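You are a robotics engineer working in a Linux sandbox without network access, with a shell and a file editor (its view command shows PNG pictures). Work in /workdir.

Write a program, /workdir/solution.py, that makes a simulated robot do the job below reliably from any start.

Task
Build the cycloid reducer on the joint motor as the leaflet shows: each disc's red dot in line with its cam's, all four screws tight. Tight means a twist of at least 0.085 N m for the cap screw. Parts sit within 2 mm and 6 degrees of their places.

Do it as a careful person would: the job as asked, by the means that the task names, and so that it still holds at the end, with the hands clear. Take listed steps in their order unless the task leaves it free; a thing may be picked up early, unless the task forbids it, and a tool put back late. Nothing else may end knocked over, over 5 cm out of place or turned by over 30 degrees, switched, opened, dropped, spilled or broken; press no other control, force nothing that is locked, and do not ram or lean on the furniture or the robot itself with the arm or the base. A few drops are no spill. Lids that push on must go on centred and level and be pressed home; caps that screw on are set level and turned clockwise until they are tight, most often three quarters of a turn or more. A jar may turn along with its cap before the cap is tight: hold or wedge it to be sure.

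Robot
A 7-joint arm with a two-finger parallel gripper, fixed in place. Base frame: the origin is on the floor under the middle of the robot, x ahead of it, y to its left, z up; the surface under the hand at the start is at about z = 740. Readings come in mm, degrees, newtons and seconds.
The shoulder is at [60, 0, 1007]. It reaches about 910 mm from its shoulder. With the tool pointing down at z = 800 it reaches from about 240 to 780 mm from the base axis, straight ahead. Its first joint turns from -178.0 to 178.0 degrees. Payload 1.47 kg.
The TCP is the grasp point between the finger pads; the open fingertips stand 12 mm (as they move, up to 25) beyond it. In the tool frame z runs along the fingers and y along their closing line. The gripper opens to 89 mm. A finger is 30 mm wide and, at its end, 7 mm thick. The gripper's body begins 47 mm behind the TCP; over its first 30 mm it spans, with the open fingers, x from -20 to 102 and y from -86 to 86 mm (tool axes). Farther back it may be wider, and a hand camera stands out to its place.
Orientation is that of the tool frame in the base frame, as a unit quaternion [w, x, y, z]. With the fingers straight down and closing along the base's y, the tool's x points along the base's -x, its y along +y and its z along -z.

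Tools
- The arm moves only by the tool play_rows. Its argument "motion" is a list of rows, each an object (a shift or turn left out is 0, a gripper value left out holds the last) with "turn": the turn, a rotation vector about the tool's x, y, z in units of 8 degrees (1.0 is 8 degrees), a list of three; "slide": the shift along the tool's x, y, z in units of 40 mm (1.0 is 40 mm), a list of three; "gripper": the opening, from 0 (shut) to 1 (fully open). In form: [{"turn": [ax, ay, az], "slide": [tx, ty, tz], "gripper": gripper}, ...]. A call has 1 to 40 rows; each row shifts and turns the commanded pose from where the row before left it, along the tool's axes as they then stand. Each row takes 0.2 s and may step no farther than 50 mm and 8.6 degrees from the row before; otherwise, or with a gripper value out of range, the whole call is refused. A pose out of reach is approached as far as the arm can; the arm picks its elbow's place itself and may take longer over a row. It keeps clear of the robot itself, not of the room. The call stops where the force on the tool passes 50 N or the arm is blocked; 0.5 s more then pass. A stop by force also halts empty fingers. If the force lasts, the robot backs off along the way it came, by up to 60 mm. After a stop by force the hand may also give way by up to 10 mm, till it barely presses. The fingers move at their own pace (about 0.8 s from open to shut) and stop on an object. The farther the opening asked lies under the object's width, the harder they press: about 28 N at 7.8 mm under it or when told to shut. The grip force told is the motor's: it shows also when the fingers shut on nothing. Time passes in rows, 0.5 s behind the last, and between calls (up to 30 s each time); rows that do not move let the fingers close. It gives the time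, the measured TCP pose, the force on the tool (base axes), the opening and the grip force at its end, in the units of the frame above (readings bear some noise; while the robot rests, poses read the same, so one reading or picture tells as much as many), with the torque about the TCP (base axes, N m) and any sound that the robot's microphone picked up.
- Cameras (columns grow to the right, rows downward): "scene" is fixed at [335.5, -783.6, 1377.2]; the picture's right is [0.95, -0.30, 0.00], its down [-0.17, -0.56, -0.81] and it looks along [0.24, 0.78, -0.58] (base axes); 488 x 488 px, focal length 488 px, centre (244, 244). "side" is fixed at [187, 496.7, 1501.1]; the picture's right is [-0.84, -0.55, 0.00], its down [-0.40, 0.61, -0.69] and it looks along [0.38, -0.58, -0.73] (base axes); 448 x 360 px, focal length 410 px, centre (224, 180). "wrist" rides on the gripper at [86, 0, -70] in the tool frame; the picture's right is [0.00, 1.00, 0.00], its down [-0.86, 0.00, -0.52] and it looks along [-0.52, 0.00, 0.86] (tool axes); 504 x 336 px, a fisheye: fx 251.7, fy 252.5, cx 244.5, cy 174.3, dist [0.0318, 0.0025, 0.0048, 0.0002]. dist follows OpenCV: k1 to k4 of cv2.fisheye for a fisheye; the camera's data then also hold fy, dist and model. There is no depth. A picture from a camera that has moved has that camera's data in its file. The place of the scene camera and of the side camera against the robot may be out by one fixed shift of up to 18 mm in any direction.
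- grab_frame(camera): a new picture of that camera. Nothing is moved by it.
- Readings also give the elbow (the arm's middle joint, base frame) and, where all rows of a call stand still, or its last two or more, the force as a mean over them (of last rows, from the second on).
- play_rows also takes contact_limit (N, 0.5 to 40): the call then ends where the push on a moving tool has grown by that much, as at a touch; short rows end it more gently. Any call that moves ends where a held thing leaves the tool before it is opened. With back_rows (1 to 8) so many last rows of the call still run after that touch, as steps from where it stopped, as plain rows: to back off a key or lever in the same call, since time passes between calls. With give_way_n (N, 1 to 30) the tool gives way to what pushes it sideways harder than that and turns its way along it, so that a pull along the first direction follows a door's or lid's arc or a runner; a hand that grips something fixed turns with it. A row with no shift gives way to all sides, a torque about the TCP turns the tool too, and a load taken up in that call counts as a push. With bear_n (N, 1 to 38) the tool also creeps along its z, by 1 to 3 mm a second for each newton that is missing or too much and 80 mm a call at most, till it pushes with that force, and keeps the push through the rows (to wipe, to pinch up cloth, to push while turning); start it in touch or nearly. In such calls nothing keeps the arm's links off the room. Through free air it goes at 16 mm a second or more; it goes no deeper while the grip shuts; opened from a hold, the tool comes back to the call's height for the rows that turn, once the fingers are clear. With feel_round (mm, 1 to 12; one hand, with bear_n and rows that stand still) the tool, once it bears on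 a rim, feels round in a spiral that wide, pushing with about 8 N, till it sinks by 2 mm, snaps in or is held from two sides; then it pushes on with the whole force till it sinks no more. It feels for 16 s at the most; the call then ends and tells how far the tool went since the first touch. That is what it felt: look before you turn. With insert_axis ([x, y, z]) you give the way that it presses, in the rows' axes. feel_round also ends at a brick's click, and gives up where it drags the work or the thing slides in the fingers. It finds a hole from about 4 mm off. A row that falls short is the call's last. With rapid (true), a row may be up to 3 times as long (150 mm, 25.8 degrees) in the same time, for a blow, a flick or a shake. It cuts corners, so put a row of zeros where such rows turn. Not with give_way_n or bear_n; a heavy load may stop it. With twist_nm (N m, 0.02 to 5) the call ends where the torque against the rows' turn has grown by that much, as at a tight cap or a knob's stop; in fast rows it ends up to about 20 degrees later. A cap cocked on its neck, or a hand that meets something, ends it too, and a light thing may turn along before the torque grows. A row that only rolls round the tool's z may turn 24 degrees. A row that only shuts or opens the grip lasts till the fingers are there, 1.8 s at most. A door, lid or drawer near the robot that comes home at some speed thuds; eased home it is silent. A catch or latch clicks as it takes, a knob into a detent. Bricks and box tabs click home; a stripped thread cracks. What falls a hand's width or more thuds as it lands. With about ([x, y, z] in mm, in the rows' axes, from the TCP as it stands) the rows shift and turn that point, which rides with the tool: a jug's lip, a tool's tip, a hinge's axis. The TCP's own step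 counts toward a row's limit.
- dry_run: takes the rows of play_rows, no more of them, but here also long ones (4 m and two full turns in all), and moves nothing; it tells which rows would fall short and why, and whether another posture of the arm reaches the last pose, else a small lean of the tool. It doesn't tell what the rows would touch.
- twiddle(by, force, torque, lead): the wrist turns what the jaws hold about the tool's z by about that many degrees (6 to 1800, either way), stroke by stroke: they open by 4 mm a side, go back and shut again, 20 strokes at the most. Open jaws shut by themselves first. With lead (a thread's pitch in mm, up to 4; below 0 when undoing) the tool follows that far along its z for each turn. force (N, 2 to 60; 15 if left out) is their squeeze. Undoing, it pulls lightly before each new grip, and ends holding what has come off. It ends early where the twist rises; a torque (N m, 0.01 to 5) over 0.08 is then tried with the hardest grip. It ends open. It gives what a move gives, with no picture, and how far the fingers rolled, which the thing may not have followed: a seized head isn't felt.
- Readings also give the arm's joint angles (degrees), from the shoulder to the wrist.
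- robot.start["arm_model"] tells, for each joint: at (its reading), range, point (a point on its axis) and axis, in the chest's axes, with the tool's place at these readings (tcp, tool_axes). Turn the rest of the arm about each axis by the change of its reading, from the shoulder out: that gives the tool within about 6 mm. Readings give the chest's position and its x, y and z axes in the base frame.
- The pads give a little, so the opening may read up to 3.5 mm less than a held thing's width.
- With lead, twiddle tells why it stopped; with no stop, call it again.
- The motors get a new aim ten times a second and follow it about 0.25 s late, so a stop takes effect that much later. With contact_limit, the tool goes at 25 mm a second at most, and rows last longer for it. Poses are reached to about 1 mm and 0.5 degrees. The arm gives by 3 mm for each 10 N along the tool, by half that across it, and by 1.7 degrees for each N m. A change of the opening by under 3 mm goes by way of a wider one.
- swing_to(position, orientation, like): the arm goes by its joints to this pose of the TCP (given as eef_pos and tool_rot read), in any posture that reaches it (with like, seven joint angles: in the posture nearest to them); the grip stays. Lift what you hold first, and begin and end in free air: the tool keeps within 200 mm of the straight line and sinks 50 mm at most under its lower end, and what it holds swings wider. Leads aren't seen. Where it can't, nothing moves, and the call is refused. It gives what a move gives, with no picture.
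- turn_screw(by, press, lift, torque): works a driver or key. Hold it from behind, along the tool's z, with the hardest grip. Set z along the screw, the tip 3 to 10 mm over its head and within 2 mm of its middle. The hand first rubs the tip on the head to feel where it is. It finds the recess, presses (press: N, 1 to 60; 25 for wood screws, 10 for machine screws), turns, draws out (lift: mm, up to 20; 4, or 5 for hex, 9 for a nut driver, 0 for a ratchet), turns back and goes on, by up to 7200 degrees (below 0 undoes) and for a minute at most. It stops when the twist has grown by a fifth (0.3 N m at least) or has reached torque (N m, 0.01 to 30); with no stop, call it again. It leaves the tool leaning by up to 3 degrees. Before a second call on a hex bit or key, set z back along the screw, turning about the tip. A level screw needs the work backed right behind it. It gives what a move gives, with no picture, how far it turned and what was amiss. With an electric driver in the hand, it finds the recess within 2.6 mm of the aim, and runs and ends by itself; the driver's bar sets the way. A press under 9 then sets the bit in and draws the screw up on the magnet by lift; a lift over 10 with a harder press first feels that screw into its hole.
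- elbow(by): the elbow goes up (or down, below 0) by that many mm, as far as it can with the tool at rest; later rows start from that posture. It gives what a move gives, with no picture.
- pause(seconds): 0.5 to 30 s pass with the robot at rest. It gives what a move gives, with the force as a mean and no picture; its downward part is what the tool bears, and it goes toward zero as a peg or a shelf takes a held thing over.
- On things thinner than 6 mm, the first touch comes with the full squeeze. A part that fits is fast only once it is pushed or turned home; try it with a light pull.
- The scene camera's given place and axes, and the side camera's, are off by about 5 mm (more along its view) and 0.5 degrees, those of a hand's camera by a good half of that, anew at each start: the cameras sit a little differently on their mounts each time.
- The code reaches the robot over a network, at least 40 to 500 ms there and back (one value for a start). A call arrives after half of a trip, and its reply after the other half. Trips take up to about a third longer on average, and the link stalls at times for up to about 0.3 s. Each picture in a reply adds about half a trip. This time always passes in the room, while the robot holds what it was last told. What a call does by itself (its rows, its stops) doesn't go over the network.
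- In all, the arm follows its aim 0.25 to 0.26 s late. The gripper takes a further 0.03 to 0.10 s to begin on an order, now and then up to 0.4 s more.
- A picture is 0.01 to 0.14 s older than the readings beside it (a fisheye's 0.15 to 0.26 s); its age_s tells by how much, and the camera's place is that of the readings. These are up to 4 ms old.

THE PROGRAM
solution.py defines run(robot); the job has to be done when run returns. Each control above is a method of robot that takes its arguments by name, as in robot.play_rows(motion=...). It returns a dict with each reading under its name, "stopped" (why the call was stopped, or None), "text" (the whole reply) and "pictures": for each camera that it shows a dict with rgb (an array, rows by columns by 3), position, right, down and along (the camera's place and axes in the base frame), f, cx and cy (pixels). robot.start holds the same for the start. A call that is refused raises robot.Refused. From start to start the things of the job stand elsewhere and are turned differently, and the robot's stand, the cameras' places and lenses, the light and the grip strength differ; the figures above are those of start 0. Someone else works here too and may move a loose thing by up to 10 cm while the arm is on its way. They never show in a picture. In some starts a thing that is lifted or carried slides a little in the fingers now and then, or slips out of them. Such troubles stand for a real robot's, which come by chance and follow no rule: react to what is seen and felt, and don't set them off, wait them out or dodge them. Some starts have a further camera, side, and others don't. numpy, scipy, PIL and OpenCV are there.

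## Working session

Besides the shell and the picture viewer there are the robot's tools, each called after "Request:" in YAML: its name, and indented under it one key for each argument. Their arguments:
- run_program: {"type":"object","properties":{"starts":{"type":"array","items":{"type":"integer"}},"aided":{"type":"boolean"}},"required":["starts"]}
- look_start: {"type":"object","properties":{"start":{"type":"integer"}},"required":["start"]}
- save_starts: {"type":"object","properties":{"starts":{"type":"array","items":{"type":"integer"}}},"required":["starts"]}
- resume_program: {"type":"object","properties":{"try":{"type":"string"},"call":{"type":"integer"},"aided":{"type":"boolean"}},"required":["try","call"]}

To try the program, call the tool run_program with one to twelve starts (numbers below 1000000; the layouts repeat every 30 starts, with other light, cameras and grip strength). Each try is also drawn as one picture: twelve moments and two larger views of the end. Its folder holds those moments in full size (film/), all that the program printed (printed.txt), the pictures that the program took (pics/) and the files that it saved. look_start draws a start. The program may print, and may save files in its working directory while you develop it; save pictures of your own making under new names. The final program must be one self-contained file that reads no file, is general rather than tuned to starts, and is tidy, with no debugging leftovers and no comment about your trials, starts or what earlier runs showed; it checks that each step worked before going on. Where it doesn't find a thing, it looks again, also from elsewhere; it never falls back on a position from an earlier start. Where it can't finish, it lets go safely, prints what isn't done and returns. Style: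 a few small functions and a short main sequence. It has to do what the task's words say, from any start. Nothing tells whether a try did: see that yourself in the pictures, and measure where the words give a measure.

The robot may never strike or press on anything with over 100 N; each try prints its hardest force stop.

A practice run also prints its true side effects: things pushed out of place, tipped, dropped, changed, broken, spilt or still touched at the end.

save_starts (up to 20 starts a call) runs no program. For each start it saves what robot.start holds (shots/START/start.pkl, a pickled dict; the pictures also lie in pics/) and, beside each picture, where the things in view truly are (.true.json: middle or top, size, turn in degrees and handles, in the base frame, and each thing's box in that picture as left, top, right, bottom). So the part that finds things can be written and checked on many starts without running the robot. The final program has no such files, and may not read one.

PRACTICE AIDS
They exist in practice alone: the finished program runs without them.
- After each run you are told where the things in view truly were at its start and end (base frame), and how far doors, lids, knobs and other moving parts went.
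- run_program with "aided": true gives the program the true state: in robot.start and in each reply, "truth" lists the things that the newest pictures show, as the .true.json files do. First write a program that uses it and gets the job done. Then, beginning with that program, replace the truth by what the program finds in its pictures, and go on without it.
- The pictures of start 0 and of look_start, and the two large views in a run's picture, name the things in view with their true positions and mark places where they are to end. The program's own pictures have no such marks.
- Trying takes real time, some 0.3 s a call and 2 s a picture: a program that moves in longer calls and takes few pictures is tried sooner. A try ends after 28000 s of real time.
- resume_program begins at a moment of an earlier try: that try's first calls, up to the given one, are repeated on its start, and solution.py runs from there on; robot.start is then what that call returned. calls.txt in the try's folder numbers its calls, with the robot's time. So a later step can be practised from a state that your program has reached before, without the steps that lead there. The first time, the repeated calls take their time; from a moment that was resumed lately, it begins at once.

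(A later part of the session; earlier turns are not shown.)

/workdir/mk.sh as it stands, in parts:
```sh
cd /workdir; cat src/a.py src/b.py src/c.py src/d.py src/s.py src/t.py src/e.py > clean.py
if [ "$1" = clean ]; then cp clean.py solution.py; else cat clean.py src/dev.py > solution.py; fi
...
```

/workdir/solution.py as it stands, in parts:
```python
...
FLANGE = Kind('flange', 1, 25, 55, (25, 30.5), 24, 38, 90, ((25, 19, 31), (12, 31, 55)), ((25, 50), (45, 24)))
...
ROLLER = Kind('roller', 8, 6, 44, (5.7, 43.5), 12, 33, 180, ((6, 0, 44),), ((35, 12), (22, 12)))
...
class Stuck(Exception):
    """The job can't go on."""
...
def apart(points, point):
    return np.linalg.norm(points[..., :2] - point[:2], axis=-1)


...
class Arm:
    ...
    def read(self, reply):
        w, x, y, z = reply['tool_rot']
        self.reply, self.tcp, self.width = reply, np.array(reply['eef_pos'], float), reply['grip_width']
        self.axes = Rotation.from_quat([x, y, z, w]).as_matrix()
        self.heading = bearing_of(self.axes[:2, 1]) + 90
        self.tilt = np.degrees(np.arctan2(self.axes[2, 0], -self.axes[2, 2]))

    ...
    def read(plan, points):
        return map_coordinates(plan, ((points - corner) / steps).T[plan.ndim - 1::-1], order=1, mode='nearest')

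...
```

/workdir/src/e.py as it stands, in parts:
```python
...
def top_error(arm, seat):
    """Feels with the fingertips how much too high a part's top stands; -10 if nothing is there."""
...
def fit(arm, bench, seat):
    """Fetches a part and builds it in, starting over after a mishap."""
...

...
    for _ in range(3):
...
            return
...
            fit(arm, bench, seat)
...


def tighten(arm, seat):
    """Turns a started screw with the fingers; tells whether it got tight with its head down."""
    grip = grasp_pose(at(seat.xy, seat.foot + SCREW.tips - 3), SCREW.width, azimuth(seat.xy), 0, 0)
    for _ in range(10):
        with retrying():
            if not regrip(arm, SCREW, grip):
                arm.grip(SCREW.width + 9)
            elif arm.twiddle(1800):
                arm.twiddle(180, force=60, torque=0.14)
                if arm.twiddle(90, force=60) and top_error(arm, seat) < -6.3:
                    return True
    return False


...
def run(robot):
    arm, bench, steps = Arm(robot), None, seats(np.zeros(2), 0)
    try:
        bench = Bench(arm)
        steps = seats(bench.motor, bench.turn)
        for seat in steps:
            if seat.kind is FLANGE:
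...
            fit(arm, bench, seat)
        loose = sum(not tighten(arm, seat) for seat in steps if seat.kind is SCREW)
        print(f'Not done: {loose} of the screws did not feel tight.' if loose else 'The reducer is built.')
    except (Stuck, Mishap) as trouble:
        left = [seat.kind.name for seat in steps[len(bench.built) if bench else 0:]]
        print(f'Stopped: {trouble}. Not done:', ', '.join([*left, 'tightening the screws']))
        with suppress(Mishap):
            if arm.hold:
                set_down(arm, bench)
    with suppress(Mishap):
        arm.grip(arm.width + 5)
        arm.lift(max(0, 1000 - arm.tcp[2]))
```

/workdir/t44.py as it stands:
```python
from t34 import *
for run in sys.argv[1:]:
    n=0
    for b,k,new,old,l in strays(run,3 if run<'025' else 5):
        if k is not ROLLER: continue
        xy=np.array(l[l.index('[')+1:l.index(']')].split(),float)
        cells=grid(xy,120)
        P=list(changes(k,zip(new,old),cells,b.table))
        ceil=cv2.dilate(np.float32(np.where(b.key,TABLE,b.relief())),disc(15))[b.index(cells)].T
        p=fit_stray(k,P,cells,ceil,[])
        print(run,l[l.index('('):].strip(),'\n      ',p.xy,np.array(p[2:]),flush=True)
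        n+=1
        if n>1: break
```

```bash
cd /workdir; python3 - <<'P'
def sub(f,a,b):
    s=open(f).read(); assert s.count(a)==1,(f,a,s.count(a)); open(f,'w').write(s.replace(a,b))
sub('src/e.py','''def tighten(arm, seat):''','''def check_rollers(arm, bench, steps):
    """Feels that every roller is still on its seat, and fits anew any that isn't."""
    for _ in range(3):
        empty = [seat for seat in steps if seat.kind is ROLLER and top_error(arm, seat) < -8]
        if not empty:
            return
        for seat in empty:
            bench.built = [part for part in bench.built if apart(part.xy, seat.xy) > 5]
            fit(arm, bench, seat)
    raise Stuck('the rollers could not all be fitted')


def tighten(arm, seat):''')
sub('src/e.py','''        for seat in steps:
            fit(arm, bench, seat)
''','''        for seat in steps:
            if seat.kind is FLANGE:
                check_rollers(arm, bench, steps)
            fit(arm, bench, seat)
''')
P
sh mk.sh clean; awk 'length>120' solution.py
(timeout 75 python3 t44.py 028_start249 028_start251 028_start252 028_start255 > o1.txt 2>/dev/null &) ; timeout 75 python3 t44.py 026_start230 026_start231 026_start237 026_start219 2>/dev/null; cat o1.txt
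```

```text
1212 clean.py
026_start230 (roller [597.9 305.6] 748.7 124.4 89) 0.53 
       [597.78 305.7 ] [748.92 124.04  89.     0.53]
028_start249 (roller [175.5 576.4] 747.8 51.9 89) 0.54 
       [175.43 576.3 ] [747.38  51.25  89.     0.53]
028_start251 (roller [726.8 -5.8] 747.7 -22.1 89) 0.55 
       [727.01  -5.79] [747.24 -21.81  89.     0.55]
```

View /workdir/runs/029_start273/film.png

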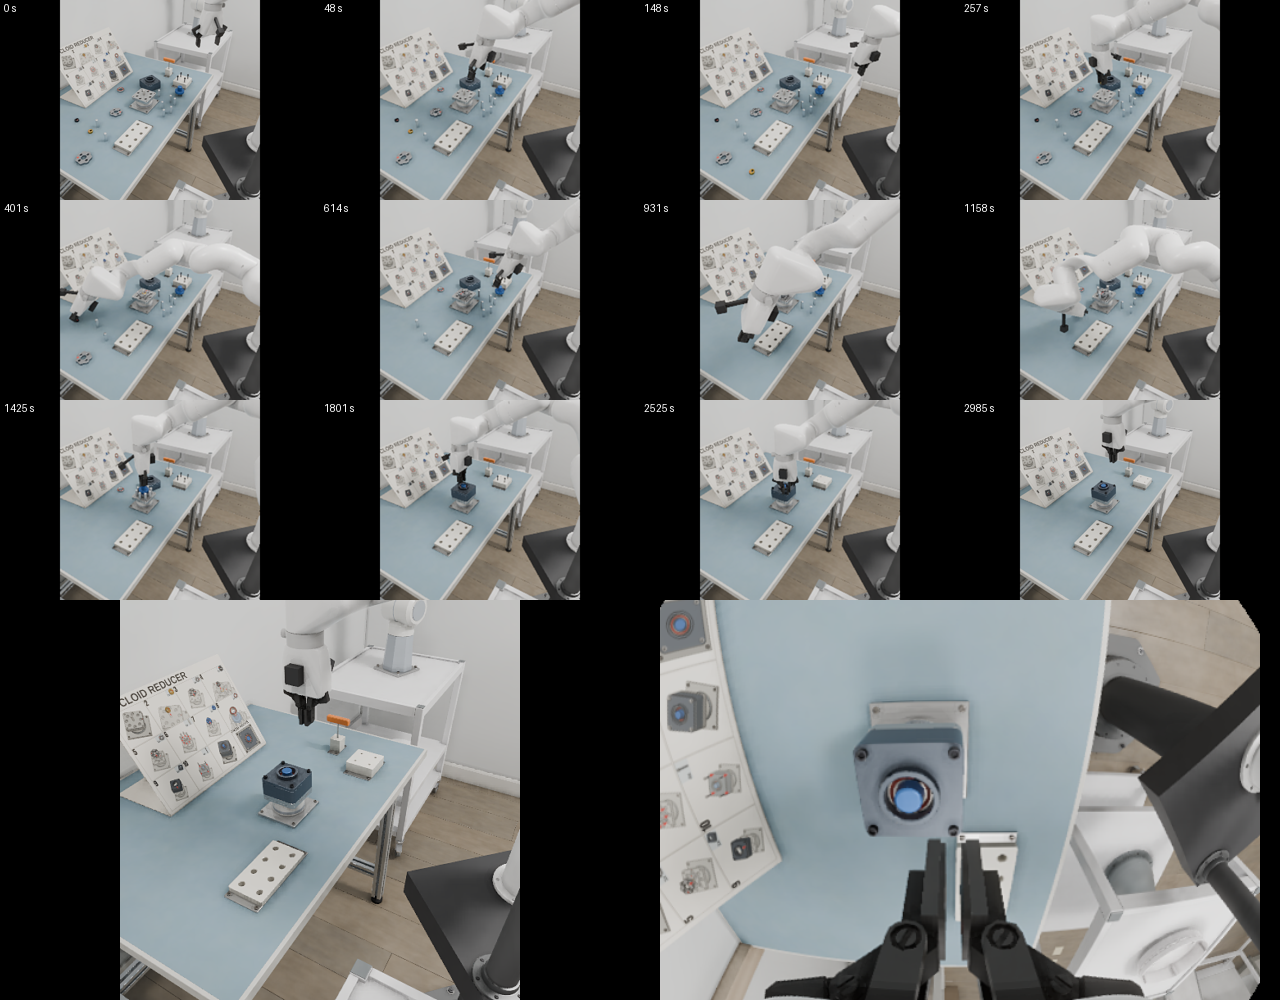

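Request:
run_program:
  starts: [264,265,266,267,268,269]

```text
start 264: the program ran to its end; ended at 2573 s after 1086 calls; force stops 0; side effects: none; picture: runs/030_start264/film.png
truly, at the start (base frame, mm): brass cam middle [375.0, 310.0, 745.0], turned -125.0 degrees; cycloid disc middle [462.0, 551.0, 745.0], turned 121.0 degrees; black cam middle [166.0, 689.0, 745.0], turned 1.0 degrees; cycloid disc middle [266.0, 349.0, 745.0], turned -24.0 degrees; steel roller middle [197.0, 325.0, 762.0], turned 80.0 degrees; steel roller middle [168.0, 421.0, 762.0], turned 7.0 degrees; steel roller middle [300.0, 294.0, 762.0], turned 128.0 degrees; steel roller middle [462.0, 452.0, 762.0], turned -8.0 degrees; steel roller middle [80.0, 460.0, 762.0], turned -108.0 degrees; steel roller middle [52.0, 683.0, 762.0], turned -7.0 degrees; steel roller middle [248.0, 524.0, 762.0], turned -175.0 degrees; steel roller middle [-18.0, 596.0, 762.0], turned 15.0 degrees; output flange middle [359.0, 229.0, 767.0], turned 62.0 degrees; ball bearing middle [291.0, 595.0, 745.0], turned -52.0 degrees; reducer cover middle [580.0, 377.0, 767.0], turned 101.0 degrees; cap screw middle [503.0, 196.0, 772.0], turned -45.0 degrees
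truly, at the end (base frame, mm): cycloid disc middle [337.0, 451.0, 818.0], turned 136.0 degrees; black cam middle [336.0, 452.0, 818.0], turned -44.0 degrees; cycloid disc middle [338.0, 450.0, 807.0], turned -46.0 degrees; steel roller middle [337.0, 415.0, 814.0], turned 10.0 degrees; steel roller middle [362.0, 475.0, 814.0], turned 62.0 degrees; steel roller middle [302.0, 450.0, 814.0], turned 167.0 degrees; steel roller middle [312.0, 475.0, 814.0], turned -13.0 degrees; steel roller middle [337.0, 486.0, 814.0], turned 163.0 degrees; steel roller middle [312.0, 426.0, 814.0], turned 38.0 degrees; steel roller middle [362.0, 426.0, 814.0], turned 161.0 degrees; steel roller middle [372.0, 450.0, 814.0], turned 5.0 degrees; output flange middle [337.0, 451.0, 831.0], turned 46.0 degrees; ball bearing middle [337.0, 451.0, 840.0], turned -63.0 degrees; reducer cover middle [337.0, 451.0, 829.0], turned 135.0 degrees; cap screw middle [284.0, 451.0, 823.0], turned -20.0 degrees; cap screw middle [390.0, 451.0, 823.0], turned -40.0 degrees
The reducer is built.

start 265: the program ran to its end; ended at 2539 s after 1205 calls; force stops 0; side effects: none; picture: runs/030_start265/film.png
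truly, at the start (base frame, mm): brass cam middle [341.0, 552.0, 745.0], turned -16.0 degrees; cycloid disc middle [474.0, 509.0, 745.0], turned -85.0 degrees; black cam middle [267.0, 379.0, 745.0], turned -94.0 degrees; cycloid disc middle [236.0, 704.0, 745.0], turned -83.0 degrees; steel roller middle [281.0, 457.0, 762.0], turned 38.0 degrees; steel roller middle [217.0, 340.0, 762.0], turned -147.0 degrees; steel roller middle [307.0, 643.0, 762.0], turned -22.0 degrees; steel roller middle [252.0, 303.0, 762.0], turned -58.0 degrees; steel roller middle [-8.0, 593.0, 762.0], turned 127.0 degrees; steel roller middle [137.0, 630.0, 762.0], turned -174.0 degrees; steel roller middle [103.0, 455.0, 762.0], turned -82.0 degrees; steel roller middle [29.0, 644.0, 762.0], turned -24.0 degrees; output flange middle [334.0, 315.0, 767.0], turned -64.0 degrees; ball bearing middle [426.0, 287.0, 745.0], turned 48.0 degrees; reducer cover middle [597.0, 340.0, 767.0], turned 12.0 degrees; cap screw middle [538.0, 161.0, 772.0], turned -45.0 degrees
truly, at the end (base frame, mm): cycloid disc middle [373.0, 415.0, 807.0], turned -45.0 degrees; cycloid disc middle [372.0, 416.0, 818.0], turned 136.0 degrees; steel roller middle [372.0, 380.0, 814.0], turned -22.0 degrees; steel roller middle [348.0, 440.0, 814.0], turned -171.0 degrees; steel roller middle [397.0, 390.0, 814.0], turned -55.0 degrees; steel roller middle [397.0, 440.0, 814.0], turned 14.0 degrees; steel roller middle [372.0, 450.0, 814.0], turned 31.0 degrees; steel roller middle [348.0, 391.0, 814.0], turned -120.0 degrees; steel roller middle [338.0, 415.0, 814.0], turned -73.0 degrees; steel roller middle [407.0, 415.0, 814.0], turned -24.0 degrees; output flange middle [373.0, 415.0, 831.0], turned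 -43.0 degrees; ball bearing middle [373.0, 416.0, 840.0], turned 60.0 degrees; reducer cover middle [372.0, 415.0, 829.0], turned 45.0 degrees; cap screw middle [372.0, 468.0, 823.0], turned -35.0 degrees; cap screw middle [373.0, 362.0, 823.0], turned -41.0 degrees; cap screw middle [425.0, 415.0, 823.0], turned -37.0 degrees
Trying again: the roller slipped out of the fingers.
The reducer is built.

start 266: the program ran to its end; ended at 3441 s after 1298 calls; force stops 0; side effects: none; picture: runs/030_start266/film.png
truly, at the start (base frame, mm): brass cam middle [371.0, 550.0, 745.0], turned -147.0 degrees; cycloid disc middle [60.0, 528.0, 745.0], turned -1.0 degrees; black cam middle [447.0, 475.0, 745.0], turned 37.0 degrees; cycloid disc middle [219.0, 740.0, 745.0], turned -154.0 degrees; steel roller middle [367.0, 613.0, 762.0], turned -146.0 degrees; steel roller middle [161.0, 384.0, 762.0], turned 170.0 degrees; steel roller middle [482.0, 514.0, 762.0], turned -166.0 degrees; steel roller middle [383.0, 197.0, 762.0], turned 135.0 degrees; steel roller middle [194.0, 652.0, 762.0], turned 149.0 degrees; steel roller middle [166.0, 601.0, 762.0], turned -102.0 degrees; steel roller middle [390.0, 272.0, 762.0], turned 86.0 degrees; steel roller middle [347.0, 294.0, 762.0], turned -133.0 degrees; output flange middle [543.0, 16.0, 767.0], turned -135.0 degrees; ball bearing middle [443.0, 252.0, 745.0], turned 71.0 degrees; reducer cover middle [624.0, 303.0, 767.0], turned -146.0 degrees; cap screw middle [573.0, 125.0, 772.0], turned -45.0 degrees
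truly, at the end (base frame, mm): brass cam middle [409.0, 379.0, 807.0], turned -45.0 degrees; cycloid disc middle [408.0, 380.0, 818.0], turned 135.0 degrees; cycloid disc middle [409.0, 379.0, 807.0], turned -45.0 degrees; steel roller middle [383.0, 405.0, 814.0], turned -163.0 degrees; steel roller middle [408.0, 345.0, 814.0], turned 90.0 degrees; steel roller middle [383.0, 355.0, 814.0], turned -81.0 degrees; steel roller middle [408.0, 415.0, 814.0], turned 105.0 degrees; steel roller middle [443.0, 380.0, 814.0], turned 158.0 degrees; steel roller middle [433.0, 355.0, 814.0], turned -138.0 degrees; steel roller middle [373.0, 380.0, 814.0], turned 137.0 degrees; steel roller middle [432.0, 405.0, 814.0], turned -48.0 degrees; output flange middle [408.0, 380.0, 831.0], turned -44.0 degrees; ball bearing middle [408.0, 380.0, 840.0], turned 89.0 degrees; reducer cover middle [408.0, 380.0, 829.0], turned -135.0 degrees; cap screw middle [355.0, 380.0, 823.0], turned -6.0 degrees; cap screw middle [408.0, 433.0, 823.0], turned -50.0 degrees
Not done: 2 of the screws did not feel tight.

start 267: the program ran to its end; ended at 2369 s after 1343 calls; force stops 0; side effects: none; picture: runs/030_start267/film.png
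truly, at the start (base frame, mm): brass cam middle [209.0, 505.0, 745.0], turned 36.0 degrees; cycloid disc middle [80.0, 659.0, 745.0], turned -72.0 degrees; black cam middle [300.0, 620.0, 745.0], turned 159.0 degrees; cycloid disc middle [427.0, 519.0, 745.0], turned 63.0 degrees; steel roller middle [280.0, 495.0, 762.0], turned 5.0 degrees; steel roller middle [384.0, 468.0, 762.0], turned 68.0 degrees; steel roller middle [254.0, 442.0, 762.0], turned 160.0 degrees; steel roller middle [106.0, 364.0, 762.0], turned -51.0 degrees; steel roller middle [265.0, 686.0, 762.0], turned -94.0 degrees; steel roller middle [267.0, 225.0, 762.0], turned -83.0 degrees; steel roller middle [192.0, 315.0, 762.0], turned 128.0 degrees; steel roller middle [229.0, 234.0, 762.0], turned 99.0 degrees; output flange middle [486.0, 453.0, 767.0], turned 180.0 degrees; ball bearing middle [653.0, 281.0, 745.0], turned -58.0 degrees; reducer cover middle [472.0, 281.0, 767.0], turned 60.0 degrees; cap screw middle [503.0, 125.0, 772.0], turned -45.0 degrees
truly, at the end (base frame, mm): cycloid disc middle [337.0, 380.0, 818.0], turned 134.0 degrees; cycloid disc middle [338.0, 379.0, 807.0], turned -44.0 degrees; steel roller middle [362.0, 355.0, 814.0], turned -20.0 degrees; steel roller middle [362.0, 404.0, 814.0], turned 143.0 degrees; steel roller middle [313.0, 405.0, 814.0], turned 135.0 degrees; steel roller middle [337.0, 345.0, 814.0], turned -150.0 degrees; steel roller middle [372.0, 380.0, 814.0], turned -43.0 degrees; steel roller middle [313.0, 355.0, 814.0], turned -167.0 degrees; steel roller middle [337.0, 415.0, 814.0], turned 38.0 degrees; output flange middle [337.0, 380.0, 831.0], turned -135.0 degrees; ball bearing middle [337.0, 380.0, 840.0], turned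 -34.0 degrees; reducer cover middle [337.0, 380.0, 829.0], turned 45.0 degrees; cap screw middle [337.0, 433.0, 827.0], turned -15.0 degrees; cap screw middle [284.0, 380.0, 827.0], turned -17.0 degrees; cap screw middle [390.0, 380.0, 827.0], turned -23.0 degrees; cap screw middle [472.0, 94.0, 772.0], turned -45.0 degrees
Trying again: the grip missed the screw.
Trying again: the grip missed the screw.
Trying again: the grip missed the screw.
Trying again: the grip missed the screw.
Trying again: the grip missed the screw.
Trying again: the grip missed the screw.
Stopped: the screw could not be fitted. Not done: screw, tightening the screws

start 268: the program ran to its end; ended at 3266 s after 1525 calls; force stops 0; side effects: none; picture: runs/030_start268/film.png
truly, at the start (base frame, mm): brass cam middle [274.0, 669.0, 745.0], turned 72.0 degrees; cycloid disc middle [87.0, 605.0, 745.0], turned 145.0 degrees; black cam middle [557.0, 424.0, 745.0], turned -115.0 degrees; cycloid disc middle [358.0, 335.0, 745.0], turned -112.0 degrees; steel roller middle [264.0, 741.0, 762.0], turned 6.0 degrees; steel roller middle [435.0, 284.0, 762.0], turned 145.0 degrees; steel roller middle [396.0, 666.0, 762.0], turned -137.0 degrees; steel roller middle [400.0, 578.0, 762.0], turned -31.0 degrees; steel roller middle [357.0, 487.0, 762.0], turned -167.0 degrees; steel roller middle [459.0, 524.0, 762.0], turned 50.0 degrees; steel roller middle [309.0, 714.0, 762.0], turned 171.0 degrees; steel roller middle [369.0, 712.0, 762.0], turned -8.0 degrees; output flange middle [413.0, 227.0, 767.0], turned -23.0 degrees; ball bearing middle [590.0, 295.0, 745.0], turned -160.0 degrees; reducer cover middle [682.0, 362.0, 767.0], turned 41.0 degrees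; cap screw middle [609.0, 161.0, 772.0], turned -45.0 degrees
truly, at the end (base frame, mm): brass cam middle [445.0, 414.0, 807.0], turned -45.0 degrees; cycloid disc middle [443.0, 416.0, 818.0], turned 135.0 degrees; cycloid disc middle [444.0, 415.0, 807.0], turned -45.0 degrees; steel roller middle [468.0, 390.0, 814.0], turned -31.0 degrees; steel roller middle [478.0, 415.0, 814.0], turned -165.0 degrees; steel roller middle [408.0, 415.0, 814.0], turned 105.0 degrees; steel roller middle [418.0, 390.0, 814.0], turned 43.0 degrees; steel roller middle [468.0, 440.0, 814.0], turned -92.0 degrees; steel roller middle [443.0, 450.0, 814.0], turned 134.0 degrees; steel roller middle [419.0, 440.0, 814.0], turned 172.0 degrees; steel roller middle [443.0, 380.0, 814.0], turned -88.0 degrees; output flange middle [443.0, 415.0, 831.0], turned -47.0 degrees; ball bearing middle [443.0, 415.0, 840.0], turned -143.0 degrees; reducer cover middle [443.0, 415.0, 829.0], turned 45.0 degrees; cap screw middle [390.0, 415.0, 823.0], turned -36.0 degrees; cap screw middle [496.0, 415.0, 823.0], turned -51.0 degrees
Trying again: the roller slipped out of the fingers.
Trying again: the roller slipped out of the fingers.
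Trying again: the roller slipped out of the fingers.
The reducer is built.

start 269: the program ran to its end; ended at 5565 s after 1732 calls; force stops 0; side effects: none; picture: runs/030_start269/film.png
truly, at the start (base frame, mm): brass cam middle [520.0, -122.0, 745.0], turned 119.0 degrees; cycloid disc middle [533.0, -16.0, 745.0], turned 78.0 degrees; black cam middle [698.0, 31.0, 745.0], turned 46.0 degrees; cycloid disc middle [718.0, 197.0, 745.0], turned -60.0 degrees; steel roller middle [701.0, 271.0, 762.0], turned 87.0 degrees; steel roller middle [698.0, 82.0, 762.0], turned -52.0 degrees; steel roller middle [565.0, -147.0, 762.0], turned 129.0 degrees; steel roller middle [749.0, 3.0, 762.0], turned 23.0 degrees; steel roller middle [471.0, 172.0, 762.0], turned 118.0 degrees; steel roller middle [509.0, 178.0, 762.0], turned -157.0 degrees; steel roller middle [605.0, -163.0, 762.0], turned -17.0 degrees; steel roller middle [495.0, 89.0, 762.0], turned -24.0 degrees; output flange middle [561.0, -235.0, 767.0], turned -75.0 degrees; ball bearing middle [823.0, 3.0, 745.0], turned 165.0 degrees; reducer cover middle [737.0, -214.0, 767.0], turned 62.0 degrees; cap screw middle [594.0, -367.0, 772.0], turned -90.0 degrees
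truly, at the end (base frame, mm): brass cam middle [657.0, -72.0, 807.0], turned -90.0 degrees; cycloid disc middle [657.0, -69.0, 818.0], turned 91.0 degrees; black cam middle [657.0, -68.0, 818.0], turned -91.0 degrees; cycloid disc middle [657.0, -71.0, 807.0], turned -90.0 degrees; steel roller middle [657.0, -105.0, 814.0], turned 66.0 degrees; steel roller middle [692.0, -70.0, 814.0], turned -151.0 degrees; steel roller middle [682.0, -46.0, 814.0], turned 103.0 degrees; steel roller middle [657.0, -35.0, 814.0], turned -173.0 degrees; steel roller middle [632.0, -95.0, 814.0], turned 54.0 degrees; steel roller middle [632.0, -45.0, 814.0], turned -132.0 degrees; steel roller middle [622.0, -70.0, 814.0], turned -87.0 degrees; steel roller middle [681.0, -95.0, 814.0], turned 11.0 degrees; output flange middle [657.0, -70.0, 831.0], turned 0.0 degrees; ball bearing middle [657.0, -71.0, 840.0], turned 167.0 degrees; reducer cover middle [657.0, -70.0, 829.0], turned 90.0 degrees; cap screw middle [620.0, -33.0, 823.0], turned -74.0 degrees
Trying again: the brass cam did not sit right.
Trying again: the roller did not go in.
Not done: 3 of the screws did not feel tight.
```

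```bash
cd /workdir; cmp solution.py runs/030_start269/solution.py && echo same; grep -c "open(\|pickle" solution.py; for s in 266 269 264; do echo $s; grep -c twiddle runs/030_start$s/calls.txt; done
```

```text
same
0
266
64
269
85
264
22
```

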